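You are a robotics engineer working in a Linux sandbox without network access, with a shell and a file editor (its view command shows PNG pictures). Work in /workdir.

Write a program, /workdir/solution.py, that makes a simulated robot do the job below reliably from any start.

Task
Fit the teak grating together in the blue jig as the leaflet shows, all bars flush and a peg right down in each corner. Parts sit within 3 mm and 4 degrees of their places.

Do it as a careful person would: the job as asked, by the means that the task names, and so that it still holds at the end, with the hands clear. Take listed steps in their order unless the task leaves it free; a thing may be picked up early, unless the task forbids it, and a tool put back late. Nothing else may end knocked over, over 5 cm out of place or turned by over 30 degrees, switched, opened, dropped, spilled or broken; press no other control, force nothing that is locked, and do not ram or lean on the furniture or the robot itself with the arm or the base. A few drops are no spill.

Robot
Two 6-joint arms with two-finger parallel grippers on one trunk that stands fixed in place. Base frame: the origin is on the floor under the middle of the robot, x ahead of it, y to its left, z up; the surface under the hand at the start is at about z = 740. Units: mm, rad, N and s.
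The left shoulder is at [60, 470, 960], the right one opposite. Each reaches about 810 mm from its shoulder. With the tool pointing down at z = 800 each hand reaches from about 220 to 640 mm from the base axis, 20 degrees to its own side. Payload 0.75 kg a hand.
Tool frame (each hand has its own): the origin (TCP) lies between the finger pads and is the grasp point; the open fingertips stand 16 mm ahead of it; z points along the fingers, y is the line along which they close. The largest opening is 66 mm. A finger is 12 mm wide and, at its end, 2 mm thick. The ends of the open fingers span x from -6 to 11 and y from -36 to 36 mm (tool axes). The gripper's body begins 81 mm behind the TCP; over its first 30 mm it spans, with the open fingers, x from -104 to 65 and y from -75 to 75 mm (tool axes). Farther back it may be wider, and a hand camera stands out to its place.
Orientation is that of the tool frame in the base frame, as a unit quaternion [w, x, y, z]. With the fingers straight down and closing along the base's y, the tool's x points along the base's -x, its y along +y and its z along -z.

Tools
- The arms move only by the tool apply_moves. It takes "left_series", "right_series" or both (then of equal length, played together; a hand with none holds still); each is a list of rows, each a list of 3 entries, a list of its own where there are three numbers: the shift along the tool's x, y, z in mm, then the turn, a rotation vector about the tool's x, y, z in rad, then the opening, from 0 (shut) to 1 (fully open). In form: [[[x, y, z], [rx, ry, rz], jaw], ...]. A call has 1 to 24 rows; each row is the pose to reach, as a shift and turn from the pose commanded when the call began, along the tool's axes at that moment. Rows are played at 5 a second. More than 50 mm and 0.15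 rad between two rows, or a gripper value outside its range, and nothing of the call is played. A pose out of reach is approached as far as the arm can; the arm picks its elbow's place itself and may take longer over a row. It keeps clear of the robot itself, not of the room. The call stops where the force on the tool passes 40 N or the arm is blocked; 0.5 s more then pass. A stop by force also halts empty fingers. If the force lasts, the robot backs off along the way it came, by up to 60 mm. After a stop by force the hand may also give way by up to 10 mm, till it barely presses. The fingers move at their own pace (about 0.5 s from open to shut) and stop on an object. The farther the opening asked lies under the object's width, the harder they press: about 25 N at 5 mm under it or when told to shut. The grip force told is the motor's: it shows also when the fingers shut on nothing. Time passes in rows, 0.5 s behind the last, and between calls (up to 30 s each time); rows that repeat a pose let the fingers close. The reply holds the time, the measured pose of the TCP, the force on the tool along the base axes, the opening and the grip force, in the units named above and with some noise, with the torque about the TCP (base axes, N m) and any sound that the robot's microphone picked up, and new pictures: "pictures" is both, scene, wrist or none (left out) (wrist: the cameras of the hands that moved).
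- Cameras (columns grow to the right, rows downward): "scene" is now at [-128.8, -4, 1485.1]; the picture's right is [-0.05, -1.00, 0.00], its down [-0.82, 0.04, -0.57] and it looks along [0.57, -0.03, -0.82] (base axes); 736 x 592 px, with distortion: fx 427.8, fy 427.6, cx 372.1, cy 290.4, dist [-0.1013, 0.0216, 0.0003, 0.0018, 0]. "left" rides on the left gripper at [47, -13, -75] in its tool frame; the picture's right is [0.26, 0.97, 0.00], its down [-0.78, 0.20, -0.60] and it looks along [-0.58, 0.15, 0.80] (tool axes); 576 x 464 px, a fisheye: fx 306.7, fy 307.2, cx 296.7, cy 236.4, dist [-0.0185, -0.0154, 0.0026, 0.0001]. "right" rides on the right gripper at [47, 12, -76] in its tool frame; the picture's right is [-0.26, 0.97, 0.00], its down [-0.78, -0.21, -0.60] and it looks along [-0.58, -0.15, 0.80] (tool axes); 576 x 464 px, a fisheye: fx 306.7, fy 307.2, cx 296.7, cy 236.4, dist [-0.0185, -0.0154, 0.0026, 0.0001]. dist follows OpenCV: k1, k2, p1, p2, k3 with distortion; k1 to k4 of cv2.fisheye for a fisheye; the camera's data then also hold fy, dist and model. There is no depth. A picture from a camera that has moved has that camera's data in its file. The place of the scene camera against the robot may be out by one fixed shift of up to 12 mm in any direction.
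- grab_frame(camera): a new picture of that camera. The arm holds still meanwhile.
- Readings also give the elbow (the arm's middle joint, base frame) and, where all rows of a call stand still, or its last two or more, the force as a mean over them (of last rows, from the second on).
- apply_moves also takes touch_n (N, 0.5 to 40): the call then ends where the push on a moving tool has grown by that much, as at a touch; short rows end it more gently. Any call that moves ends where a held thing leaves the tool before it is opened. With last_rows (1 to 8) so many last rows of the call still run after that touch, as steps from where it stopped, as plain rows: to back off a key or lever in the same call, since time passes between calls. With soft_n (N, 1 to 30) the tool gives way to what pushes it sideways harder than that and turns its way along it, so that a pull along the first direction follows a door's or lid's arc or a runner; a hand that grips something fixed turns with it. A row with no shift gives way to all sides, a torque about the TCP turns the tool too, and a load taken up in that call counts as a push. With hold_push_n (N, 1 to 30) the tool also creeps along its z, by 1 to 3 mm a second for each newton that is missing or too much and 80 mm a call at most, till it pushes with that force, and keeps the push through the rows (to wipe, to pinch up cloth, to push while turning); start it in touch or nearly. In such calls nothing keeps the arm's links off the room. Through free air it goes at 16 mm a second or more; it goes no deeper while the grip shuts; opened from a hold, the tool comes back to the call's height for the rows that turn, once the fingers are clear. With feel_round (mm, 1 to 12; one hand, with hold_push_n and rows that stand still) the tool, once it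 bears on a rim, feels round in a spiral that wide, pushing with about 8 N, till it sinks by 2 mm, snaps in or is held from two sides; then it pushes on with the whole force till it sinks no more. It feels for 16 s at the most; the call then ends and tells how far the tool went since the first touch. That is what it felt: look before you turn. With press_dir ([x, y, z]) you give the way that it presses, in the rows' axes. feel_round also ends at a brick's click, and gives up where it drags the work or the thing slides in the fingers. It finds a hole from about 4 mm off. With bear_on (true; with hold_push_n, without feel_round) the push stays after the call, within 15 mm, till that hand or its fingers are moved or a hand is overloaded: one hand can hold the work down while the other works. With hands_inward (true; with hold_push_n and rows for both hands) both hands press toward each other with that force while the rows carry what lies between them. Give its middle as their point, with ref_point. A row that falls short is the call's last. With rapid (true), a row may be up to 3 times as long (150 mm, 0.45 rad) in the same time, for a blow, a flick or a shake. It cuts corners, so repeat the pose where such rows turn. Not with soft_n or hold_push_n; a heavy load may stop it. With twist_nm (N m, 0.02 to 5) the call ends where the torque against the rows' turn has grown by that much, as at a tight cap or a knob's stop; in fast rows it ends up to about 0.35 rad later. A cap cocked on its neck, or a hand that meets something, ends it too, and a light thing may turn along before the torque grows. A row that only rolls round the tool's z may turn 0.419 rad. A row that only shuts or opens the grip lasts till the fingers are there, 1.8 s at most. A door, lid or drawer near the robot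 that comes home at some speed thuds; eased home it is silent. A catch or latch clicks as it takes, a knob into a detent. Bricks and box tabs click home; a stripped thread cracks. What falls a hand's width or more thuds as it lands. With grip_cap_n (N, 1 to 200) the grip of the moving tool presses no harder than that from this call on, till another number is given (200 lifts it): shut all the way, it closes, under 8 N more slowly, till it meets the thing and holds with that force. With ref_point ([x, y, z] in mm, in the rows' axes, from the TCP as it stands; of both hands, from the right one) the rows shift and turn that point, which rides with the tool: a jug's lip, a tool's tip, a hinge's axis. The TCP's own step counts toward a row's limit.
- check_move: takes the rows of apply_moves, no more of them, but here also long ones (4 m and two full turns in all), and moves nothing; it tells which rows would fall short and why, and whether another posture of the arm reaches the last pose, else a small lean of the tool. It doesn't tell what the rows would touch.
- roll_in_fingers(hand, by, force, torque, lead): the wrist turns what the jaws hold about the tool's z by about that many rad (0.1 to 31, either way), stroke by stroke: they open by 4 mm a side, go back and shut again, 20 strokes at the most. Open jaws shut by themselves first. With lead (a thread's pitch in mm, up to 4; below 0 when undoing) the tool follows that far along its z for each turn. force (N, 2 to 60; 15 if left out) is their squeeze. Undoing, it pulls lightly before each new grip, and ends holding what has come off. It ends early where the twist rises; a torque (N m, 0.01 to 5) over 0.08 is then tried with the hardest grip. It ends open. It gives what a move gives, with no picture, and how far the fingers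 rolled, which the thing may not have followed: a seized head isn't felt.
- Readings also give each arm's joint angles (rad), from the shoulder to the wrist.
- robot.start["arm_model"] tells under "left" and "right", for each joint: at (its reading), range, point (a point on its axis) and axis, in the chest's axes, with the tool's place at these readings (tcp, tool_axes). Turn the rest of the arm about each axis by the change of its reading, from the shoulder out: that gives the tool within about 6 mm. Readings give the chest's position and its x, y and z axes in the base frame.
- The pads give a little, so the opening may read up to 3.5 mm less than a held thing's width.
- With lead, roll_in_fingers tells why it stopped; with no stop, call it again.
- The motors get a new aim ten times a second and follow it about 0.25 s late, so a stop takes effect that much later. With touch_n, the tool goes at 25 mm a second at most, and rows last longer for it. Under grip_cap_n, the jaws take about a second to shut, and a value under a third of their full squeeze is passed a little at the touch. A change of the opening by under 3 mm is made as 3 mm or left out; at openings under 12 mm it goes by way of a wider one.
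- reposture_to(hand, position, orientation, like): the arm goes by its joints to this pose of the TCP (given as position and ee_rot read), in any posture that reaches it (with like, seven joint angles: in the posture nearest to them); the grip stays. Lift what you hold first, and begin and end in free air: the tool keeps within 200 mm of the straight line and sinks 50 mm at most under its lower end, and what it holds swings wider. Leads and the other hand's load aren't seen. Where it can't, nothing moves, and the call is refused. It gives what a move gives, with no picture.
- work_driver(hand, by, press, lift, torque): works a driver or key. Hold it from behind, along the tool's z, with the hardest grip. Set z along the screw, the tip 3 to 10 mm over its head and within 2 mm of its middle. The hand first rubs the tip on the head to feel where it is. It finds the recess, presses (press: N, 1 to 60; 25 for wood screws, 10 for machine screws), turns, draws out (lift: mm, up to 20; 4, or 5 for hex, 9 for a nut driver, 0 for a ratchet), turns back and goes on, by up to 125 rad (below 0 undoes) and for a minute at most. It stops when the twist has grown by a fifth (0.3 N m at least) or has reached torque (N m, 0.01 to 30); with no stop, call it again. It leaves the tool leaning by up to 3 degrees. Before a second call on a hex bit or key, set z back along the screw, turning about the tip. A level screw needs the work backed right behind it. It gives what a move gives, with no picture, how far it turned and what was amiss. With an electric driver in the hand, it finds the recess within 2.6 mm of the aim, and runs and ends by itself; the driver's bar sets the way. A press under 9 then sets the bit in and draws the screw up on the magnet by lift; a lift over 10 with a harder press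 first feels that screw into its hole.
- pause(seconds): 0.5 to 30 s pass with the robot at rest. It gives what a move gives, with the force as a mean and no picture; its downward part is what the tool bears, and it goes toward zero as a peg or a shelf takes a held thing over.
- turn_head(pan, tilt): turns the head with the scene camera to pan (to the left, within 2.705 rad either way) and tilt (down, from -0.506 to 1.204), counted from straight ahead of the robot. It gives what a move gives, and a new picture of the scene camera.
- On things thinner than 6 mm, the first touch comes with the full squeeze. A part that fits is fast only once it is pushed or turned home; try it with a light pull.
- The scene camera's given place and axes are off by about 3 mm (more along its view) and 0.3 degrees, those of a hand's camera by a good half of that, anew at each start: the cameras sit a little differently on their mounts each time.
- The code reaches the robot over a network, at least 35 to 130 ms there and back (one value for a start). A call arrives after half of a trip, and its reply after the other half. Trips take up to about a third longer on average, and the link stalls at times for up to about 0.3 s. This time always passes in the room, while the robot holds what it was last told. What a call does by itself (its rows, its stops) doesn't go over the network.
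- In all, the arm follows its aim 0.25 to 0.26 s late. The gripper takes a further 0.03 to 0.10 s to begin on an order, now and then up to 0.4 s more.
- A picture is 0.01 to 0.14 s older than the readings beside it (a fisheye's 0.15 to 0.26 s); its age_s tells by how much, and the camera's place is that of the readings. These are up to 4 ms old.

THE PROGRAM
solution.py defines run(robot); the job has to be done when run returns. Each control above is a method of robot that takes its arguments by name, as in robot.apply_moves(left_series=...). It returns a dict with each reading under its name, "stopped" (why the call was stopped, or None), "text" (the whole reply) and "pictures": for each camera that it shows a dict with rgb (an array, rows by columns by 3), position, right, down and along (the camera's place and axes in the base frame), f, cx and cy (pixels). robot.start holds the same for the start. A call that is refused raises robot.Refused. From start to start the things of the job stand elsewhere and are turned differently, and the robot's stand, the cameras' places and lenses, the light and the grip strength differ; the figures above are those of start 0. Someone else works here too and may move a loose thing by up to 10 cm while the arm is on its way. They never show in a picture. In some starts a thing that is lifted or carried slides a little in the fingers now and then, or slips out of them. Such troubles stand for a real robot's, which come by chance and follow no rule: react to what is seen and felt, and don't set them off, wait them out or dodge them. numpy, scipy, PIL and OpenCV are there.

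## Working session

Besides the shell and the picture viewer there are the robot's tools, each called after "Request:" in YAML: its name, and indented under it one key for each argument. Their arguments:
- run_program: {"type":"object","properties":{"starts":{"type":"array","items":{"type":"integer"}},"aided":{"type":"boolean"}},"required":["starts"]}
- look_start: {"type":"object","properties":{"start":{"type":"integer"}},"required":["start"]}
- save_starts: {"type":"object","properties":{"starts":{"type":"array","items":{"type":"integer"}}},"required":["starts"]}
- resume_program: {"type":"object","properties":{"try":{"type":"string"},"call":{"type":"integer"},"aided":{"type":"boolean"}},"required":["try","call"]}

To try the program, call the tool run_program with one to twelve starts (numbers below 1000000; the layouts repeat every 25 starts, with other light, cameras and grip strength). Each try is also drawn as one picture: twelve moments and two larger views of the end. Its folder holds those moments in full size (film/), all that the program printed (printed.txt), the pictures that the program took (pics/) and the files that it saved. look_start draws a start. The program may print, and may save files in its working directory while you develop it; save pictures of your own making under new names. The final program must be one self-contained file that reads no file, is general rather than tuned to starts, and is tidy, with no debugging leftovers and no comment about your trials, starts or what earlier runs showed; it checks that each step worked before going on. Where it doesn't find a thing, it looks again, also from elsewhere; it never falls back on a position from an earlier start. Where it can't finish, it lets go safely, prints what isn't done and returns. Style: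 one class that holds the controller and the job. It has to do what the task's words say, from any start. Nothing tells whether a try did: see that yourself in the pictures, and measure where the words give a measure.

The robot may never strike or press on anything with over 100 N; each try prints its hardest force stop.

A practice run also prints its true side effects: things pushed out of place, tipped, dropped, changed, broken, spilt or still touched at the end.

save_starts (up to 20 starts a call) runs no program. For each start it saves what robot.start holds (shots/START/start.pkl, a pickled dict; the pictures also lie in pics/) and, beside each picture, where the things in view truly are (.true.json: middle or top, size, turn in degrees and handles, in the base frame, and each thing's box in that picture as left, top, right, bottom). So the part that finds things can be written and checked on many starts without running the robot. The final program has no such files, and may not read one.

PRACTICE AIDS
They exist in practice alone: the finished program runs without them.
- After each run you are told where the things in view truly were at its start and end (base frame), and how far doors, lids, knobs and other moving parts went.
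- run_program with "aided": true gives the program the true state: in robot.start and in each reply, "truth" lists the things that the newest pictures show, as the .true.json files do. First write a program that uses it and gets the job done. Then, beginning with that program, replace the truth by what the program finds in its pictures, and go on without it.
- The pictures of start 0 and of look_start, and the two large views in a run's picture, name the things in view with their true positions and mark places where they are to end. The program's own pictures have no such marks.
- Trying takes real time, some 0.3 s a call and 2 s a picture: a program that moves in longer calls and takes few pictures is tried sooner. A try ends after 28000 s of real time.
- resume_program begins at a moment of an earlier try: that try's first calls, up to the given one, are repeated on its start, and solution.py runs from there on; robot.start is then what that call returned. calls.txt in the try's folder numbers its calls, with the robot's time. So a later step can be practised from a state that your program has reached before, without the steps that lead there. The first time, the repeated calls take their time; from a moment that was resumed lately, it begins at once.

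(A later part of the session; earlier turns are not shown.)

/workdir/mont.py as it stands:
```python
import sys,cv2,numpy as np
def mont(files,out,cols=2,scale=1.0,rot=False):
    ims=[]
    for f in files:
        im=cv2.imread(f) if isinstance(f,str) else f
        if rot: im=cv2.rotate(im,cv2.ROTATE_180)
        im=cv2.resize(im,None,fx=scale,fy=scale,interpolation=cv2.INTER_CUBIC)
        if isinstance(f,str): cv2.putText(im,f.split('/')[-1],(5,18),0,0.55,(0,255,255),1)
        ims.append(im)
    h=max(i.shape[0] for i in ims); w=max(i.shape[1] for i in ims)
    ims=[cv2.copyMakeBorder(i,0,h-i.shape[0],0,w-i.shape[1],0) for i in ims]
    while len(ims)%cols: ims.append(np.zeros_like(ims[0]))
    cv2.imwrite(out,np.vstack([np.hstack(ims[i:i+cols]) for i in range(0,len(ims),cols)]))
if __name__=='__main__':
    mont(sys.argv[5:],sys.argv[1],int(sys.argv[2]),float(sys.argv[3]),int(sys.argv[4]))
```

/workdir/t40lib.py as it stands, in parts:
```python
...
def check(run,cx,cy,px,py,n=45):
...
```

Request:
run_program:
  starts: [620108,620109,620110,620111,620112,620113,620114,620115,620116,620117,620118,620119]

```text
start 620108: the program ran to its end; ended at 1505 s after 561 calls; force stops 0; side effects: none; picture: runs/047_start620108/film.png
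truly, at the start (base frame, mm): long frame rail middle [505.0, 439.0, 750.0], turned 0.0 degrees; long bearer middle [574.0, 297.0, 750.0], turned -6.0 degrees; long bearer middle [497.0, 518.0, 750.0], turned -177.0 degrees; long frame rail middle [560.0, 384.0, 750.0], turned -1.0 degrees; short frame rail middle [466.0, -255.0, 750.0], turned -89.0 degrees; cross slat middle [397.0, -168.0, 750.0], turned 88.0 degrees; cross slat middle [508.0, -230.0, 750.0], turned -90.0 degrees; cross slat middle [570.0, -289.0, 750.0], turned -88.0 degrees; cross slat middle [735.0, -257.0, 750.0], turned 89.0 degrees; short frame rail middle [642.0, -207.0, 750.0], turned -107.0 degrees; oak peg middle [425.0, 185.0, 755.0], turned -155.0 degrees; oak peg middle [349.0, 181.0, 755.0], turned -148.0 degrees; oak peg middle [338.0, 96.0, 755.0], turned 95.0 degrees; oak peg middle [364.0, -27.0, 755.0], turned 131.0 degrees
truly, at the end (base frame, mm): long frame rail middle [646.0, 90.0, 762.0], turned 90.0 degrees; long bearer middle [590.0, 90.0, 762.0], turned -90.0 degrees; long bearer middle [540.0, 90.0, 762.0], turned 90.0 degrees; long frame rail middle [484.0, 90.0, 762.0], turned -90.0 degrees; short frame rail middle [565.0, -41.0, 762.0], turned 180.0 degrees; cross slat middle [565.0, 115.0, 762.0], turned -180.0 degrees; cross slat middle [565.0, 165.0, 762.0], turned 0.0 degrees; cross slat middle [565.0, 65.0, 762.0], turned 0.0 degrees; cross slat middle [565.0, 15.0, 762.0], turned -180.0 degrees; short frame rail middle [564.0, 221.0, 762.0], turned 0.0 degrees; oak peg middle [484.0, 222.0, 767.0], turned -151.0 degrees; oak peg middle [646.0, -41.0, 767.0], turned 121.0 degrees; oak peg middle [645.0, 221.0, 767.0], turned 168.0 degrees
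Part 3: it slipped out of the fingers
Part 4: it is not where it was
Part 10: no grip could take it, so it was slid aside
The grating is together.

start 620109: the program ran to its end; ended at 1224 s after 474 calls; force stops 0; side effects: none; picture: runs/047_start620109/film.png
truly, at the start (base frame, mm): long frame rail middle [499.0, 414.0, 750.0], turned 0.0 degrees; long bearer middle [457.0, 251.0, 750.0], turned -4.0 degrees; long bearer middle [522.0, 554.0, 750.0], turned -150.0 degrees; long frame rail middle [455.0, 330.0, 750.0], turned 0.0 degrees; short frame rail middle [401.0, -268.0, 750.0], turned -94.0 degrees; cross slat middle [323.0, -282.0, 750.0], turned -97.0 degrees; cross slat middle [452.0, -294.0, 750.0], turned -93.0 degrees; cross slat middle [495.0, -246.0, 750.0], turned 88.0 degrees; cross slat middle [692.0, -337.0, 750.0], turned 107.0 degrees; short frame rail middle [588.0, -243.0, 750.0], turned -77.0 degrees; oak peg middle [303.0, 183.0, 755.0], turned -48.0 degrees; oak peg middle [307.0, 148.0, 755.0], turned 71.0 degrees; oak peg middle [310.0, 10.0, 755.0], turned -42.0 degrees; oak peg middle [309.0, 39.0, 755.0], turned -140.0 degrees
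truly, at the end (base frame, mm): long frame rail middle [434.0, 40.0, 762.0], turned -90.0 degrees; long bearer middle [490.0, 40.0, 762.0], turned -90.0 degrees; long bearer middle [540.0, 40.0, 762.0], turned 90.0 degrees; long frame rail middle [596.0, 40.0, 762.0], turned 90.0 degrees; short frame rail middle [515.0, 171.0, 762.0], turned 0.0 degrees; cross slat middle [515.0, 15.0, 762.0], turned 0.0 degrees; cross slat middle [515.0, 65.0, 762.0], turned 0.0 degrees; cross slat middle [515.0, 115.0, 762.0], turned 180.0 degrees; cross slat middle [515.0, -35.0, 762.0], turned 180.0 degrees; short frame rail middle [514.0, -91.0, 762.0], turned 180.0 degrees; oak peg middle [434.0, -91.0, 767.0], turned -2.0 degrees; oak peg middle [596.0, -91.0, 767.0], turned 32.0 degrees; oak peg middle [433.0, 172.0, 767.0], turned -104.0 degrees
Part 1: it is not where it was
The grating is together.

start 620110: the program ran to its end; ended at 1115 s after 412 calls; force stops 0; side effects: none; picture: runs/047_start620110/film.png
truly, at the start (base frame, mm): long frame rail middle [421.0, 243.0, 750.0], turned 3.0 degrees; long bearer middle [503.0, 105.0, 750.0], turned -4.0 degrees; long bearer middle [494.0, 323.0, 750.0], turned -12.0 degrees; long frame rail middle [459.0, 177.0, 750.0], turned 1.0 degrees; short frame rail middle [353.0, -532.0, 750.0], turned -87.0 degrees; cross slat middle [286.0, -445.0, 750.0], turned -90.0 degrees; cross slat middle [454.0, -490.0, 750.0], turned 88.0 degrees; cross slat middle [432.0, -342.0, 750.0], turned -167.0 degrees; cross slat middle [704.0, -355.0, 750.0], turned 19.0 degrees; short frame rail middle [583.0, -474.0, 750.0], turned 20.0 degrees; oak peg middle [266.0, -9.0, 755.0], turned 108.0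 degrees; oak peg middle [271.0, -70.0, 755.0], turned 41.0 degrees; oak peg middle [321.0, -80.0, 755.0], turned 22.0 degrees; oak peg middle [327.0, -176.0, 745.0], turned -90.0 degrees
truly, at the end (base frame, mm): long frame rail middle [384.0, -110.0, 762.0], turned 90.0 degrees; long bearer middle [490.0, -110.0, 762.0], turned -90.0 degrees; long bearer middle [440.0, -110.0, 762.0], turned -90.0 degrees; long frame rail middle [546.0, -110.0, 762.0], turned -90.0 degrees; short frame rail middle [464.0, -241.0, 762.0], turned -180.0 degrees; cross slat middle [465.0, -185.0, 762.0], turned 0.0 degrees; cross slat middle [465.0, -135.0, 762.0], turned -180.0 degrees; cross slat middle [465.0, -35.0, 762.0], turned -180.0 degrees; cross slat middle [465.0, -85.0, 762.0], turned 0.0 degrees; short frame rail middle [464.0, 21.0, 762.0], turned 0.0 degrees; oak peg middle [383.0, 21.0, 767.0], turned 50.0 degrees; oak peg middle [545.0, -241.0, 767.0], turned -21.0 degrees; oak peg middle [384.0, -241.0, 767.0], turned 90.0 degrees
The grating is together.

start 620111: the program ran to its end; ended at 1274 s after 499 calls; force stops 0; side effects: none; picture: runs/047_start620111/film.png
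truly, at the start (base frame, mm): long frame rail middle [529.0, 426.0, 750.0], turned 3.0 degrees; long bearer middle [470.0, 147.0, 750.0], turned -175.0 degrees; long bearer middle [514.0, 314.0, 750.0], turned -25.0 degrees; long frame rail middle [457.0, 205.0, 750.0], turned 0.0 degrees; short frame rail middle [361.0, -374.0, 750.0], turned -98.0 degrees; cross slat middle [299.0, -352.0, 750.0], turned -91.0 degrees; cross slat middle [429.0, -367.0, 750.0], turned -93.0 degrees; cross slat middle [513.0, -496.0, 750.0], turned -76.0 degrees; cross slat middle [724.0, -441.0, 750.0], turned -85.0 degrees; short frame rail middle [591.0, -339.0, 750.0], turned -89.0 degrees; oak peg middle [368.0, 12.0, 755.0], turned 133.0 degrees; oak peg middle [296.0, -103.0, 755.0], turned -49.0 degrees; oak peg middle [391.0, -124.0, 755.0], turned 44.0 degrees; oak peg middle [328.0, -228.0, 755.0], turned 87.0 degrees
truly, at the end (base frame, mm): long frame rail middle [434.0, -60.0, 762.0], turned -90.0 degrees; long bearer middle [540.0, -60.0, 762.0], turned 90.0 degrees; long bearer middle [490.0, -60.0, 762.0], turned -90.0 degrees; long frame rail middle [596.0, -60.0, 762.0], turned -90.0 degrees; short frame rail middle [515.0, -191.0, 762.0], turned 0.0 degrees; cross slat middle [515.0, -85.0, 762.0], turned 0.0 degrees; cross slat middle [515.0, -35.0, 762.0], turned -180.0 degrees; cross slat middle [515.0, 15.0, 762.0], turned 0.0 degrees; cross slat middle [515.0, -135.0, 762.0], turned 0.0 degrees; short frame rail middle [514.0, 71.0, 762.0], turned 0.0 degrees; oak peg middle [595.0, -191.0, 767.0], turned 106.0 degrees; oak peg middle [434.0, 71.0, 767.0], turned -23.0 degrees; oak peg middle [434.0, -192.0, 767.0], turned 131.0 degrees
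Part 13: it does not lie as it was put
The grating is together.

start 620112: the program ran to its end; ended at 1177 s after 456 calls; force stops 0; side effects: none; picture: runs/047_start620112/film.png
truly, at the start (base frame, mm): long frame rail middle [547.0, 340.0, 750.0], turned -1.0 degrees; long bearer middle [500.0, 214.0, 750.0], turned 4.0 degrees; long bearer middle [619.0, 467.0, 750.0], turned -166.0 degrees; long frame rail middle [517.0, 283.0, 750.0], turned -3.0 degrees; short frame rail middle [436.0, -291.0, 750.0], turned -83.0 degrees; cross slat middle [369.0, -425.0, 750.0], turned 82.0 degrees; cross slat middle [490.0, -359.0, 750.0], turned 89.0 degrees; cross slat middle [545.0, -299.0, 750.0], turned -95.0 degrees; cross slat middle [709.0, -401.0, 750.0], turned -75.0 degrees; short frame rail middle [627.0, -363.0, 750.0], turned -101.0 degrees; oak peg middle [395.0, 150.0, 755.0], turned -114.0 degrees; oak peg middle [340.0, 82.0, 755.0], turned 73.0 degrees; oak peg middle [418.0, -9.0, 755.0], turned -79.0 degrees; oak peg middle [441.0, -58.0, 755.0], turned 145.0 degrees
truly, at the end (base frame, mm): long frame rail middle [484.0, -10.0, 762.0], turned -90.0 degrees; long bearer middle [590.0, -10.0, 762.0], turned 90.0 degrees; long bearer middle [540.0, -10.0, 762.0], turned 90.0 degrees; long frame rail middle [646.0, -10.0, 762.0], turned 90.0 degrees; short frame rail middle [564.0, -141.0, 762.0], turned -180.0 degrees; cross slat middle [565.0, -35.0, 762.0], turned 180.0 degrees; cross slat middle [565.0, 15.0, 762.0], turned 0.0 degrees; cross slat middle [565.0, 65.0, 762.0], turned 0.0 degrees; cross slat middle [565.0, -85.0, 762.0], turned 0.0 degrees; short frame rail middle [565.0, 121.0, 762.0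], turned 0.0 degrees; oak peg middle [484.0, -141.0, 767.0], turned 169.0 degrees; oak peg middle [646.0, -141.0, 767.0], turned 12.0 degrees; oak peg middle [483.0, 122.0, 767.0], turned -60.0 degrees; oak peg middle [646.0, 120.0, 767.0], turned 168.0 degrees
Part 9: it is not where it was
The grating is together.

start 620113: the program ran to its end; ended at 1028 s after 393 calls; force stops 0; side effects: none; picture: runs/047_start620113/film.png
truly, at the start (base frame, mm): long frame rail middle [460.0, 336.0, 750.0], turned 8.0 degrees; long bearer middle [405.0, 146.0, 750.0], turned 5.0 degrees; long bearer middle [408.0, 453.0, 750.0], turned -165.0 degrees; long frame rail middle [426.0, 241.0, 750.0], turned -4.0 degrees; short frame rail middle [356.0, -414.0, 750.0], turned -86.0 degrees; cross slat middle [296.0, -368.0, 750.0], turned 88.0 degrees; cross slat middle [414.0, -400.0, 750.0], turned -83.0 degrees; cross slat middle [465.0, -380.0, 750.0], turned -89.0 degrees; cross slat middle [682.0, -400.0, 750.0], turned -137.0 degrees; short frame rail middle [531.0, -371.0, 750.0], turned -82.0 degrees; oak peg middle [273.0, 99.0, 755.0], turned 172.0 degrees; oak peg middle [315.0, 93.0, 755.0], turned -177.0 degrees; oak peg middle [285.0, -208.0, 755.0], turned -100.0 degrees; oak peg middle [341.0, -124.0, 755.0], turned 107.0 degrees
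truly, at the end (base frame, mm): long frame rail middle [546.0, -60.0, 762.0], turned -90.0 degrees; long bearer middle [490.0, -60.0, 762.0], turned -90.0 degrees; long bearer middle [440.0, -60.0, 762.0], turned -90.0 degrees; long frame rail middle [384.0, -60.0, 762.0], turned -90.0 degrees; short frame rail middle [465.0, -191.0, 762.0], turned 0.0 degrees; cross slat middle [465.0, -135.0, 762.0], turned 180.0 degrees; cross slat middle [465.0, -85.0, 762.0], turned -180.0 degrees; cross slat middle [465.0, -35.0, 762.0], turned -180.0 degrees; cross slat middle [465.0, 15.0, 762.0], turned -180.0 degrees; short frame rail middle [464.0, 71.0, 762.0], turned 0.0 degrees; oak peg middle [383.0, 71.0, 767.0], turned -136.0 degrees; oak peg middle [384.0, -191.0, 767.0], turned -37.0 degrees; oak peg middle [546.0, -191.0, 767.0], turned 91.0 degrees
The grating is together.

start 620114: the program ran to its end; ended at 1280 s after 500 calls; force stops 0; side effects: none; picture: runs/047_start620114/film.png
truly, at the start (base frame, mm): long frame rail middle [574.0, 435.0, 750.0], turned 179.0 degrees; long bearer middle [591.0, 301.0, 750.0], turned -3.0 degrees; long bearer middle [636.0, 568.0, 750.0], turned -166.0 degrees; long frame rail middle [549.0, 377.0, 750.0], turned 0.0 degrees; short frame rail middle [427.0, -233.0, 750.0], turned -90.0 degrees; cross slat middle [377.0, -237.0, 750.0], turned -94.0 degrees; cross slat middle [484.0, -96.0, 750.0], turned -3.0 degrees; cross slat middle [491.0, -269.0, 750.0], turned -94.0 degrees; cross slat middle [677.0, -321.0, 750.0], turned -132.0 degrees; short frame rail middle [548.0, -255.0, 750.0], turned -88.0 degrees; oak peg middle [381.0, 216.0, 755.0], turned 19.0 degrees; oak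 peg middle [379.0, 111.0, 755.0], turned -91.0 degrees; oak peg middle [437.0, -53.0, 755.0], turned -25.0 degrees; oak peg middle [358.0, -61.0, 755.0], turned -84.0 degrees
truly, at the end (base frame, mm): long frame rail middle [484.0, 90.0, 762.0], turned 90.0 degrees; long bearer middle [540.0, 90.0, 762.0], turned -90.0 degrees; long bearer middle [590.0, 90.0, 762.0], turned 90.0 degrees; long frame rail middle [646.0, 90.0, 762.0], turned 90.0 degrees; short frame rail middle [565.0, -41.0, 762.0], turned 180.0 degrees; cross slat middle [565.0, 15.0, 762.0], turned -180.0 degrees; cross slat middle [565.0, 115.0, 762.0], turned -180.0 degrees; cross slat middle [565.0, 65.0, 762.0], turned 0.0 degrees; cross slat middle [565.0, 165.0, 762.0], turned 0.0 degrees; short frame rail middle [564.0, 221.0, 762.0], turned 0.0 degrees; oak peg middle [484.0, 221.0, 767.0], turned 0.0 degrees; oak peg middle [646.0, -41.0, 767.0], turned -76.0 degrees; oak peg middle [646.0, 221.0, 767.0], turned -53.0 degrees
The grating is together.

start 620115: the program ran to its end; ended at 1203 s after 465 calls; force stops 0; side effects: none; picture: runs/047_start620115/film.png
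truly, at the start (base frame, mm): long frame rail middle [541.0, 383.0, 750.0], turned 0.0 degrees; long bearer middle [479.0, 275.0, 750.0], turned 0.0 degrees; long bearer middle [534.0, 517.0, 750.0], turned -26.0 degrees; long frame rail middle [548.0, 320.0, 750.0], turned 0.0 degrees; short frame rail middle [388.0, -298.0, 750.0], turned -81.0 degrees; cross slat middle [311.0, -211.0, 750.0], turned 82.0 degrees; cross slat middle [447.0, -319.0, 750.0], turned -90.0 degrees; cross slat middle [511.0, -282.0, 750.0], turned -85.0 degrees; cross slat middle [675.0, -77.0, 750.0], turned -100.0 degrees; short frame rail middle [583.0, -253.0, 750.0], turned 101.0 degrees; oak peg middle [309.0, 156.0, 755.0], turned 83.0 degrees; oak peg middle [309.0, 48.0, 755.0], turned -112.0 degrees; oak peg middle [297.0, 105.0, 755.0], turned 96.0 degrees; oak peg middle [378.0, -176.0, 755.0], turned 157.0 degrees
truly, at the end (base frame, mm): long frame rail middle [434.0, 40.0, 762.0], turned -90.0 degrees; long bearer middle [490.0, 40.0, 762.0], turned -90.0 degrees; long bearer middle [540.0, 40.0, 762.0], turned -90.0 degrees; long frame rail middle [596.0, 40.0, 762.0], turned 90.0 degrees; short frame rail middle [515.0, 171.0, 762.0], turned 0.0 degrees; cross slat middle [515.0, 65.0, 762.0], turned 180.0 degrees; cross slat middle [515.0, 115.0, 762.0], turned 0.0 degrees; cross slat middle [515.0, 15.0, 762.0], turned 180.0 degrees; cross slat middle [515.0, -35.0, 762.0], turned 180.0 degrees; short frame rail middle [515.0, -91.0, 762.0], turned 0.0 degrees; oak peg middle [434.0, 171.0, 767.0], turned 59.0 degrees; oak peg middle [596.0, 171.0, 767.0], turned -82.0 degrees; oak peg middle [595.0, -92.0, 767.0], turned 59.0 degrees; oak peg middle [434.0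, -91.0, 767.0], turned 148.0 degrees
Part 6: it is not where it was
The grating is together.

start 620116: the program ran to its end; ended at 1271 s after 480 calls; force stops 0; side effects: none; picture: runs/047_start620116/film.png
truly, at the start (base frame, mm): long frame rail middle [399.0, 442.0, 750.0], turned -5.0 degrees; long bearer middle [491.0, 293.0, 750.0], turned 7.0 degrees; long bearer middle [400.0, 544.0, 750.0], turned 12.0 degrees; long frame rail middle [454.0, 368.0, 750.0], turned 4.0 degrees; short frame rail middle [346.0, -211.0, 750.0], turned -85.0 degrees; cross slat middle [270.0, -247.0, 750.0], turned -85.0 degrees; cross slat middle [407.0, -207.0, 750.0], turned -83.0 degrees; cross slat middle [496.0, -255.0, 750.0], turned -76.0 degrees; cross slat middle [677.0, -164.0, 750.0], turned 172.0 degrees; short frame rail middle [672.0, -292.0, 750.0], turned -56.0 degrees; oak peg middle [279.0, 259.0, 755.0], turned 71.0 degrees; oak peg middle [341.0, 122.0, 755.0], turned 20.0 degrees; oak peg middle [283.0, -44.0, 755.0], turned 128.0 degrees; oak peg middle [294.0, -86.0, 755.0], turned 118.0 degrees
truly, at the end (base frame, mm): long frame rail middle [384.0, 90.0, 762.0], turned -90.0 degrees; long bearer middle [490.0, 90.0, 762.0], turned -90.0 degrees; long bearer middle [440.0, 90.0, 762.0], turned -90.0 degrees; long frame rail middle [546.0, 90.0, 762.0], turned -90.0 degrees; short frame rail middle [464.0, 221.0, 762.0], turned 180.0 degrees; cross slat middle [465.0, 15.0, 762.0], turned 0.0 degrees; cross slat middle [465.0, 165.0, 762.0], turned 0.0 degrees; cross slat middle [465.0, 115.0, 762.0], turned 0.0 degrees; cross slat middle [465.0, 65.0, 762.0], turned 180.0 degrees; short frame rail middle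 [465.0, -41.0, 762.0], turned 0.0 degrees; oak peg middle [383.0, -40.0, 767.0], turned 130.0 degrees; oak peg middle [546.0, 221.0, 767.0], turned 33.0 degrees; oak peg middle [545.0, -42.0, 767.0], turned 68.0 degrees; oak peg middle [384.0, 221.0, 767.0], turned 146.0 degrees
Part 5: it is not where it was
The grating is together.

start 620117: the program ran to its end; ended at 1154 s after 459 calls; force stops 0; side effects: none; picture: runs/047_start620117/film.png
truly, at the start (base frame, mm): long frame rail middle [453.0, 433.0, 750.0], turned -178.0 degrees; long bearer middle [429.0, 276.0, 750.0], turned 180.0 degrees; long bearer middle [612.0, 603.0, 750.0], turned -25.0 degrees; long frame rail middle [571.0, 329.0, 750.0], turned 4.0 degrees; short frame rail middle [413.0, -249.0, 750.0], turned -88.0 degrees; cross slat middle [345.0, -240.0, 750.0], turned 103.0 degrees; cross slat middle [471.0, -214.0, 750.0], turned -85.0 degrees; cross slat middle [521.0, -207.0, 750.0], turned -87.0 degrees; cross slat middle [703.0, -148.0, 750.0], turned 78.0 degrees; short frame rail middle [601.0, -255.0, 750.0], turned -74.0 degrees; oak peg middle [321.0, 29.0, 755.0], turned 105.0 degrees; oak peg middle [303.0, -17.0, 755.0], turned 22.0 degrees; oak peg middle [375.0, 44.0, 755.0], turned -177.0 degrees; oak peg middle [371.0, -102.0, 755.0], turned 106.0 degrees
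truly, at the end (base frame, mm): long frame rail middle [434.0, 90.0, 762.0], turned 90.0 degrees; long bearer middle [540.0, 90.0, 762.0], turned 90.0 degrees; long bearer middle [490.0, 90.0, 762.0], turned -90.0 degrees; long frame rail middle [596.0, 90.0, 762.0], turned -90.0 degrees; short frame rail middle [515.0, 221.0, 762.0], turned 0.0 degrees; cross slat middle [515.0, 65.0, 762.0], turned 180.0 degrees; cross slat middle [515.0, 115.0, 762.0], turned 0.0 degrees; cross slat middle [515.0, 165.0, 762.0], turned 0.0 degrees; cross slat middle [515.0, 15.0, 762.0], turned 0.0 degrees; short frame rail middle [514.0, -41.0, 762.0], turned -180.0 degrees; oak peg middle [434.0, 222.0, 767.0], turned 124.0 degrees; oak peg middle [596.0, 221.0, 767.0], turned 65.0 degrees; oak peg middle [596.0, -42.0, 767.0], turned 150.0 degrees; oak peg middle [433.0, -41.0, 767.0], turned 105.0 degrees
The grating is together.

start 620118: the program ran to its end; ended at 1196 s after 478 calls; force stops 0; side effects: none; picture: runs/047_start620118/film.png
truly, at the start (base frame, mm): long frame rail middle [596.0, 354.0, 750.0], turned 3.0 degrees; long bearer middle [543.0, 216.0, 750.0], turned 1.0 degrees; long bearer middle [597.0, 422.0, 750.0], turned -7.0 degrees; long frame rail middle [577.0, 279.0, 750.0], turned 5.0 degrees; short frame rail middle [453.0, -332.0, 750.0], turned -85.0 degrees; cross slat middle [553.0, -199.0, 750.0], turned -180.0 degrees; cross slat middle [517.0, -359.0, 750.0], turned -89.0 degrees; cross slat middle [575.0, -347.0, 750.0], turned -96.0 degrees; cross slat middle [364.0, -220.0, 750.0], turned 94.0 degrees; short frame rail middle [642.0, -321.0, 750.0], turned -88.0 degrees; oak peg middle [425.0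, 152.0, 755.0], turned 23.0 degrees; oak peg middle [359.0, 87.0, 755.0], turned 22.0 degrees; oak peg middle [422.0, 53.0, 755.0], turned 70.0 degrees; oak peg middle [398.0, -85.0, 755.0], turned -90.0 degrees
truly, at the end (base frame, mm): long frame rail middle [484.0, -10.0, 762.0], turned -90.0 degrees; long bearer middle [540.0, -10.0, 762.0], turned -90.0 degrees; long bearer middle [590.0, -10.0, 762.0], turned -90.0 degrees; long frame rail middle [646.0, -10.0, 762.0], turned -90.0 degrees; short frame rail middle [565.0, 121.0, 762.0], turned 0.0 degrees; cross slat middle [565.0, 65.0, 762.0], turned 0.0 degrees; cross slat middle [565.0, -35.0, 762.0], turned -180.0 degrees; cross slat middle [565.0, 15.0, 762.0], turned 0.0 degrees; cross slat middle [565.0, -85.0, 762.0], turned 0.0 degrees; short frame rail middle [564.0, -141.0, 762.0], turned -180.0 degrees; oak peg middle [484.0, 120.0, 767.0], turned 28.0 degrees; oak peg middle [646.0, -141.0, 767.0], turned 51.0 degrees; oak peg middle [646.0, 121.0, 767.0], turned -36.0 degrees
The grating is together.

start 620119: the program ran to its end; ended at 1233 s after 500 calls; force stops 0; side effects: none; picture: runs/047_start620119/film.png
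truly, at the start (base frame, mm): long frame rail middle [524.0, 289.0, 750.0], turned -1.0 degrees; long bearer middle [561.0, 157.0, 750.0], turned 3.0 degrees; long bearer middle [462.0, 433.0, 750.0], turned -28.0 degrees; long frame rail middle [589.0, 213.0, 750.0], turned 2.0 degrees; short frame rail middle [402.0, -351.0, 750.0], turned -94.0 degrees; cross slat middle [346.0, -334.0, 750.0], turned -91.0 degrees; cross slat middle [456.0, -358.0, 750.0], turned -89.0 degrees; cross slat middle [497.0, -395.0, 750.0], turned -89.0 degrees; cross slat middle [704.0, -146.0, 750.0], turned -99.0 degrees; short frame rail middle [594.0, -370.0, 750.0], turned -102.0 degrees; oak peg middle [327.0, 83.0, 755.0], turned 78.0 degrees; oak peg middle [359.0, 107.0, 755.0], turned 125.0 degrees; oak peg middle [302.0, -89.0, 755.0], turned -120.0 degrees; oak peg middle [326.0, -126.0, 755.0], turned -136.0 degrees
truly, at the end (base frame, mm): long frame rail middle [596.0, -60.0, 762.0], turned -90.0 degrees; long bearer middle [540.0, -60.0, 762.0], turned -90.0 degrees; long bearer middle [490.0, -60.0, 762.0], turned -90.0 degrees; long frame rail middle [434.0, -60.0, 762.0], turned -90.0 degrees; short frame rail middle [514.0, -191.0, 762.0], turned 180.0 degrees; cross slat middle [515.0, -85.0, 762.0], turned 180.0 degrees; cross slat middle [515.0, -35.0, 762.0], turned 180.0 degrees; cross slat middle [515.0, 15.0, 762.0], turned 180.0 degrees; cross slat middle [515.0, -135.0, 762.0], turned 180.0 degrees; short frame rail middle [514.0, 71.0, 762.0], turned 0.0 degrees; oak peg middle [433.0, 72.0, 767.0], turned 86.0 degrees; oak peg middle [433.0, -191.0, 767.0], turned 146.0 degrees; oak peg middle [595.0, -191.0, 767.0], turned -154.0 degrees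; oak peg middle [595.0, 71.0, 767.0], turned -105.0 degrees
Part 2: it is not where it was
The grating is together.
```

```bash
cd /workdir && cat > t45.py <<'EOF'
from t40lib import *
jobs=[('620108',565,90,484,-41,30),('620109',515,40,596,171,80),('620110',465,-110,546,21,100),('620111',515,-60,596,71,120),('620113',465,-60,546,71,80),('620114',565,90,484,-41,30),('620118',565,-10,484,-141,30)]
ims=[]
for s,*a in jobs:
    try: ims.append(check('runs/047_start'+s,*a))
    except ValueError as e: print(s,'no view',a)
mont(ims,'v/m1.jpg',4)
EOF
python t45.py; R=runs/047_start620111; n=$(ls $R/pics | grep scene.png | sort -n | tail -1 | cut -d_ -f1); echo $n; sel(){ ls $1/pics/*.png | awk -F'/' -v a=$2 -v b=$3 '{split($NF,x,"_"); n=x[1]+0; if(n>=a&&n<=b) print}' | sort -t/ -k4 -n; }; python mont.py v/m2.jpg 4 0.7 0 $(sel $R 0 $((n-1)) | tail -12)
```

```text
runs/047_start620108 [('/610_left', 766.0, 22, 26), ('/612_left', 767.2, 22, 27), ('615_right', 766.5, 17, 24)]
runs/047_start620109 [('/442_left', 766.5, 26, 27), ('/443_left', 766.6, 21, 22), ('/445_left', 767.0, 27, 27), ('/499_left', 766.8, 9, 15)]
runs/047_start620110 [('/371_left', 767.6, 27, 28), ('/372_left', 767.3, 23, 25), ('/374_left', 767.7, 26, 27), ('416_right', 766.8, 17, 18)]
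runs/047_start620111 [('/427_left', 766.9, 24, 26), ('/430_left', 767.2, 27, 27)]
runs/047_start620113 [('/362_left', 767.4, 29, 30), ('/363_left', 767.0, 22, 23), ('/365_left', 767.5, 26, 26)]
runs/047_start620114 [('545_right', 767.9, 28, 30), ('547_right', 767.3, 24, 26), ('549_right', 768.0, 26, 27), ('553_right', 767.8, 24, 24)]
runs/047_start620118 [('525_right', 766.7, 25, 27), ('526_right', 767.2, 20, 26), ('528_right', 767.5, 19, 25), ('532_right', 766.5, 19, 21)]
477
```

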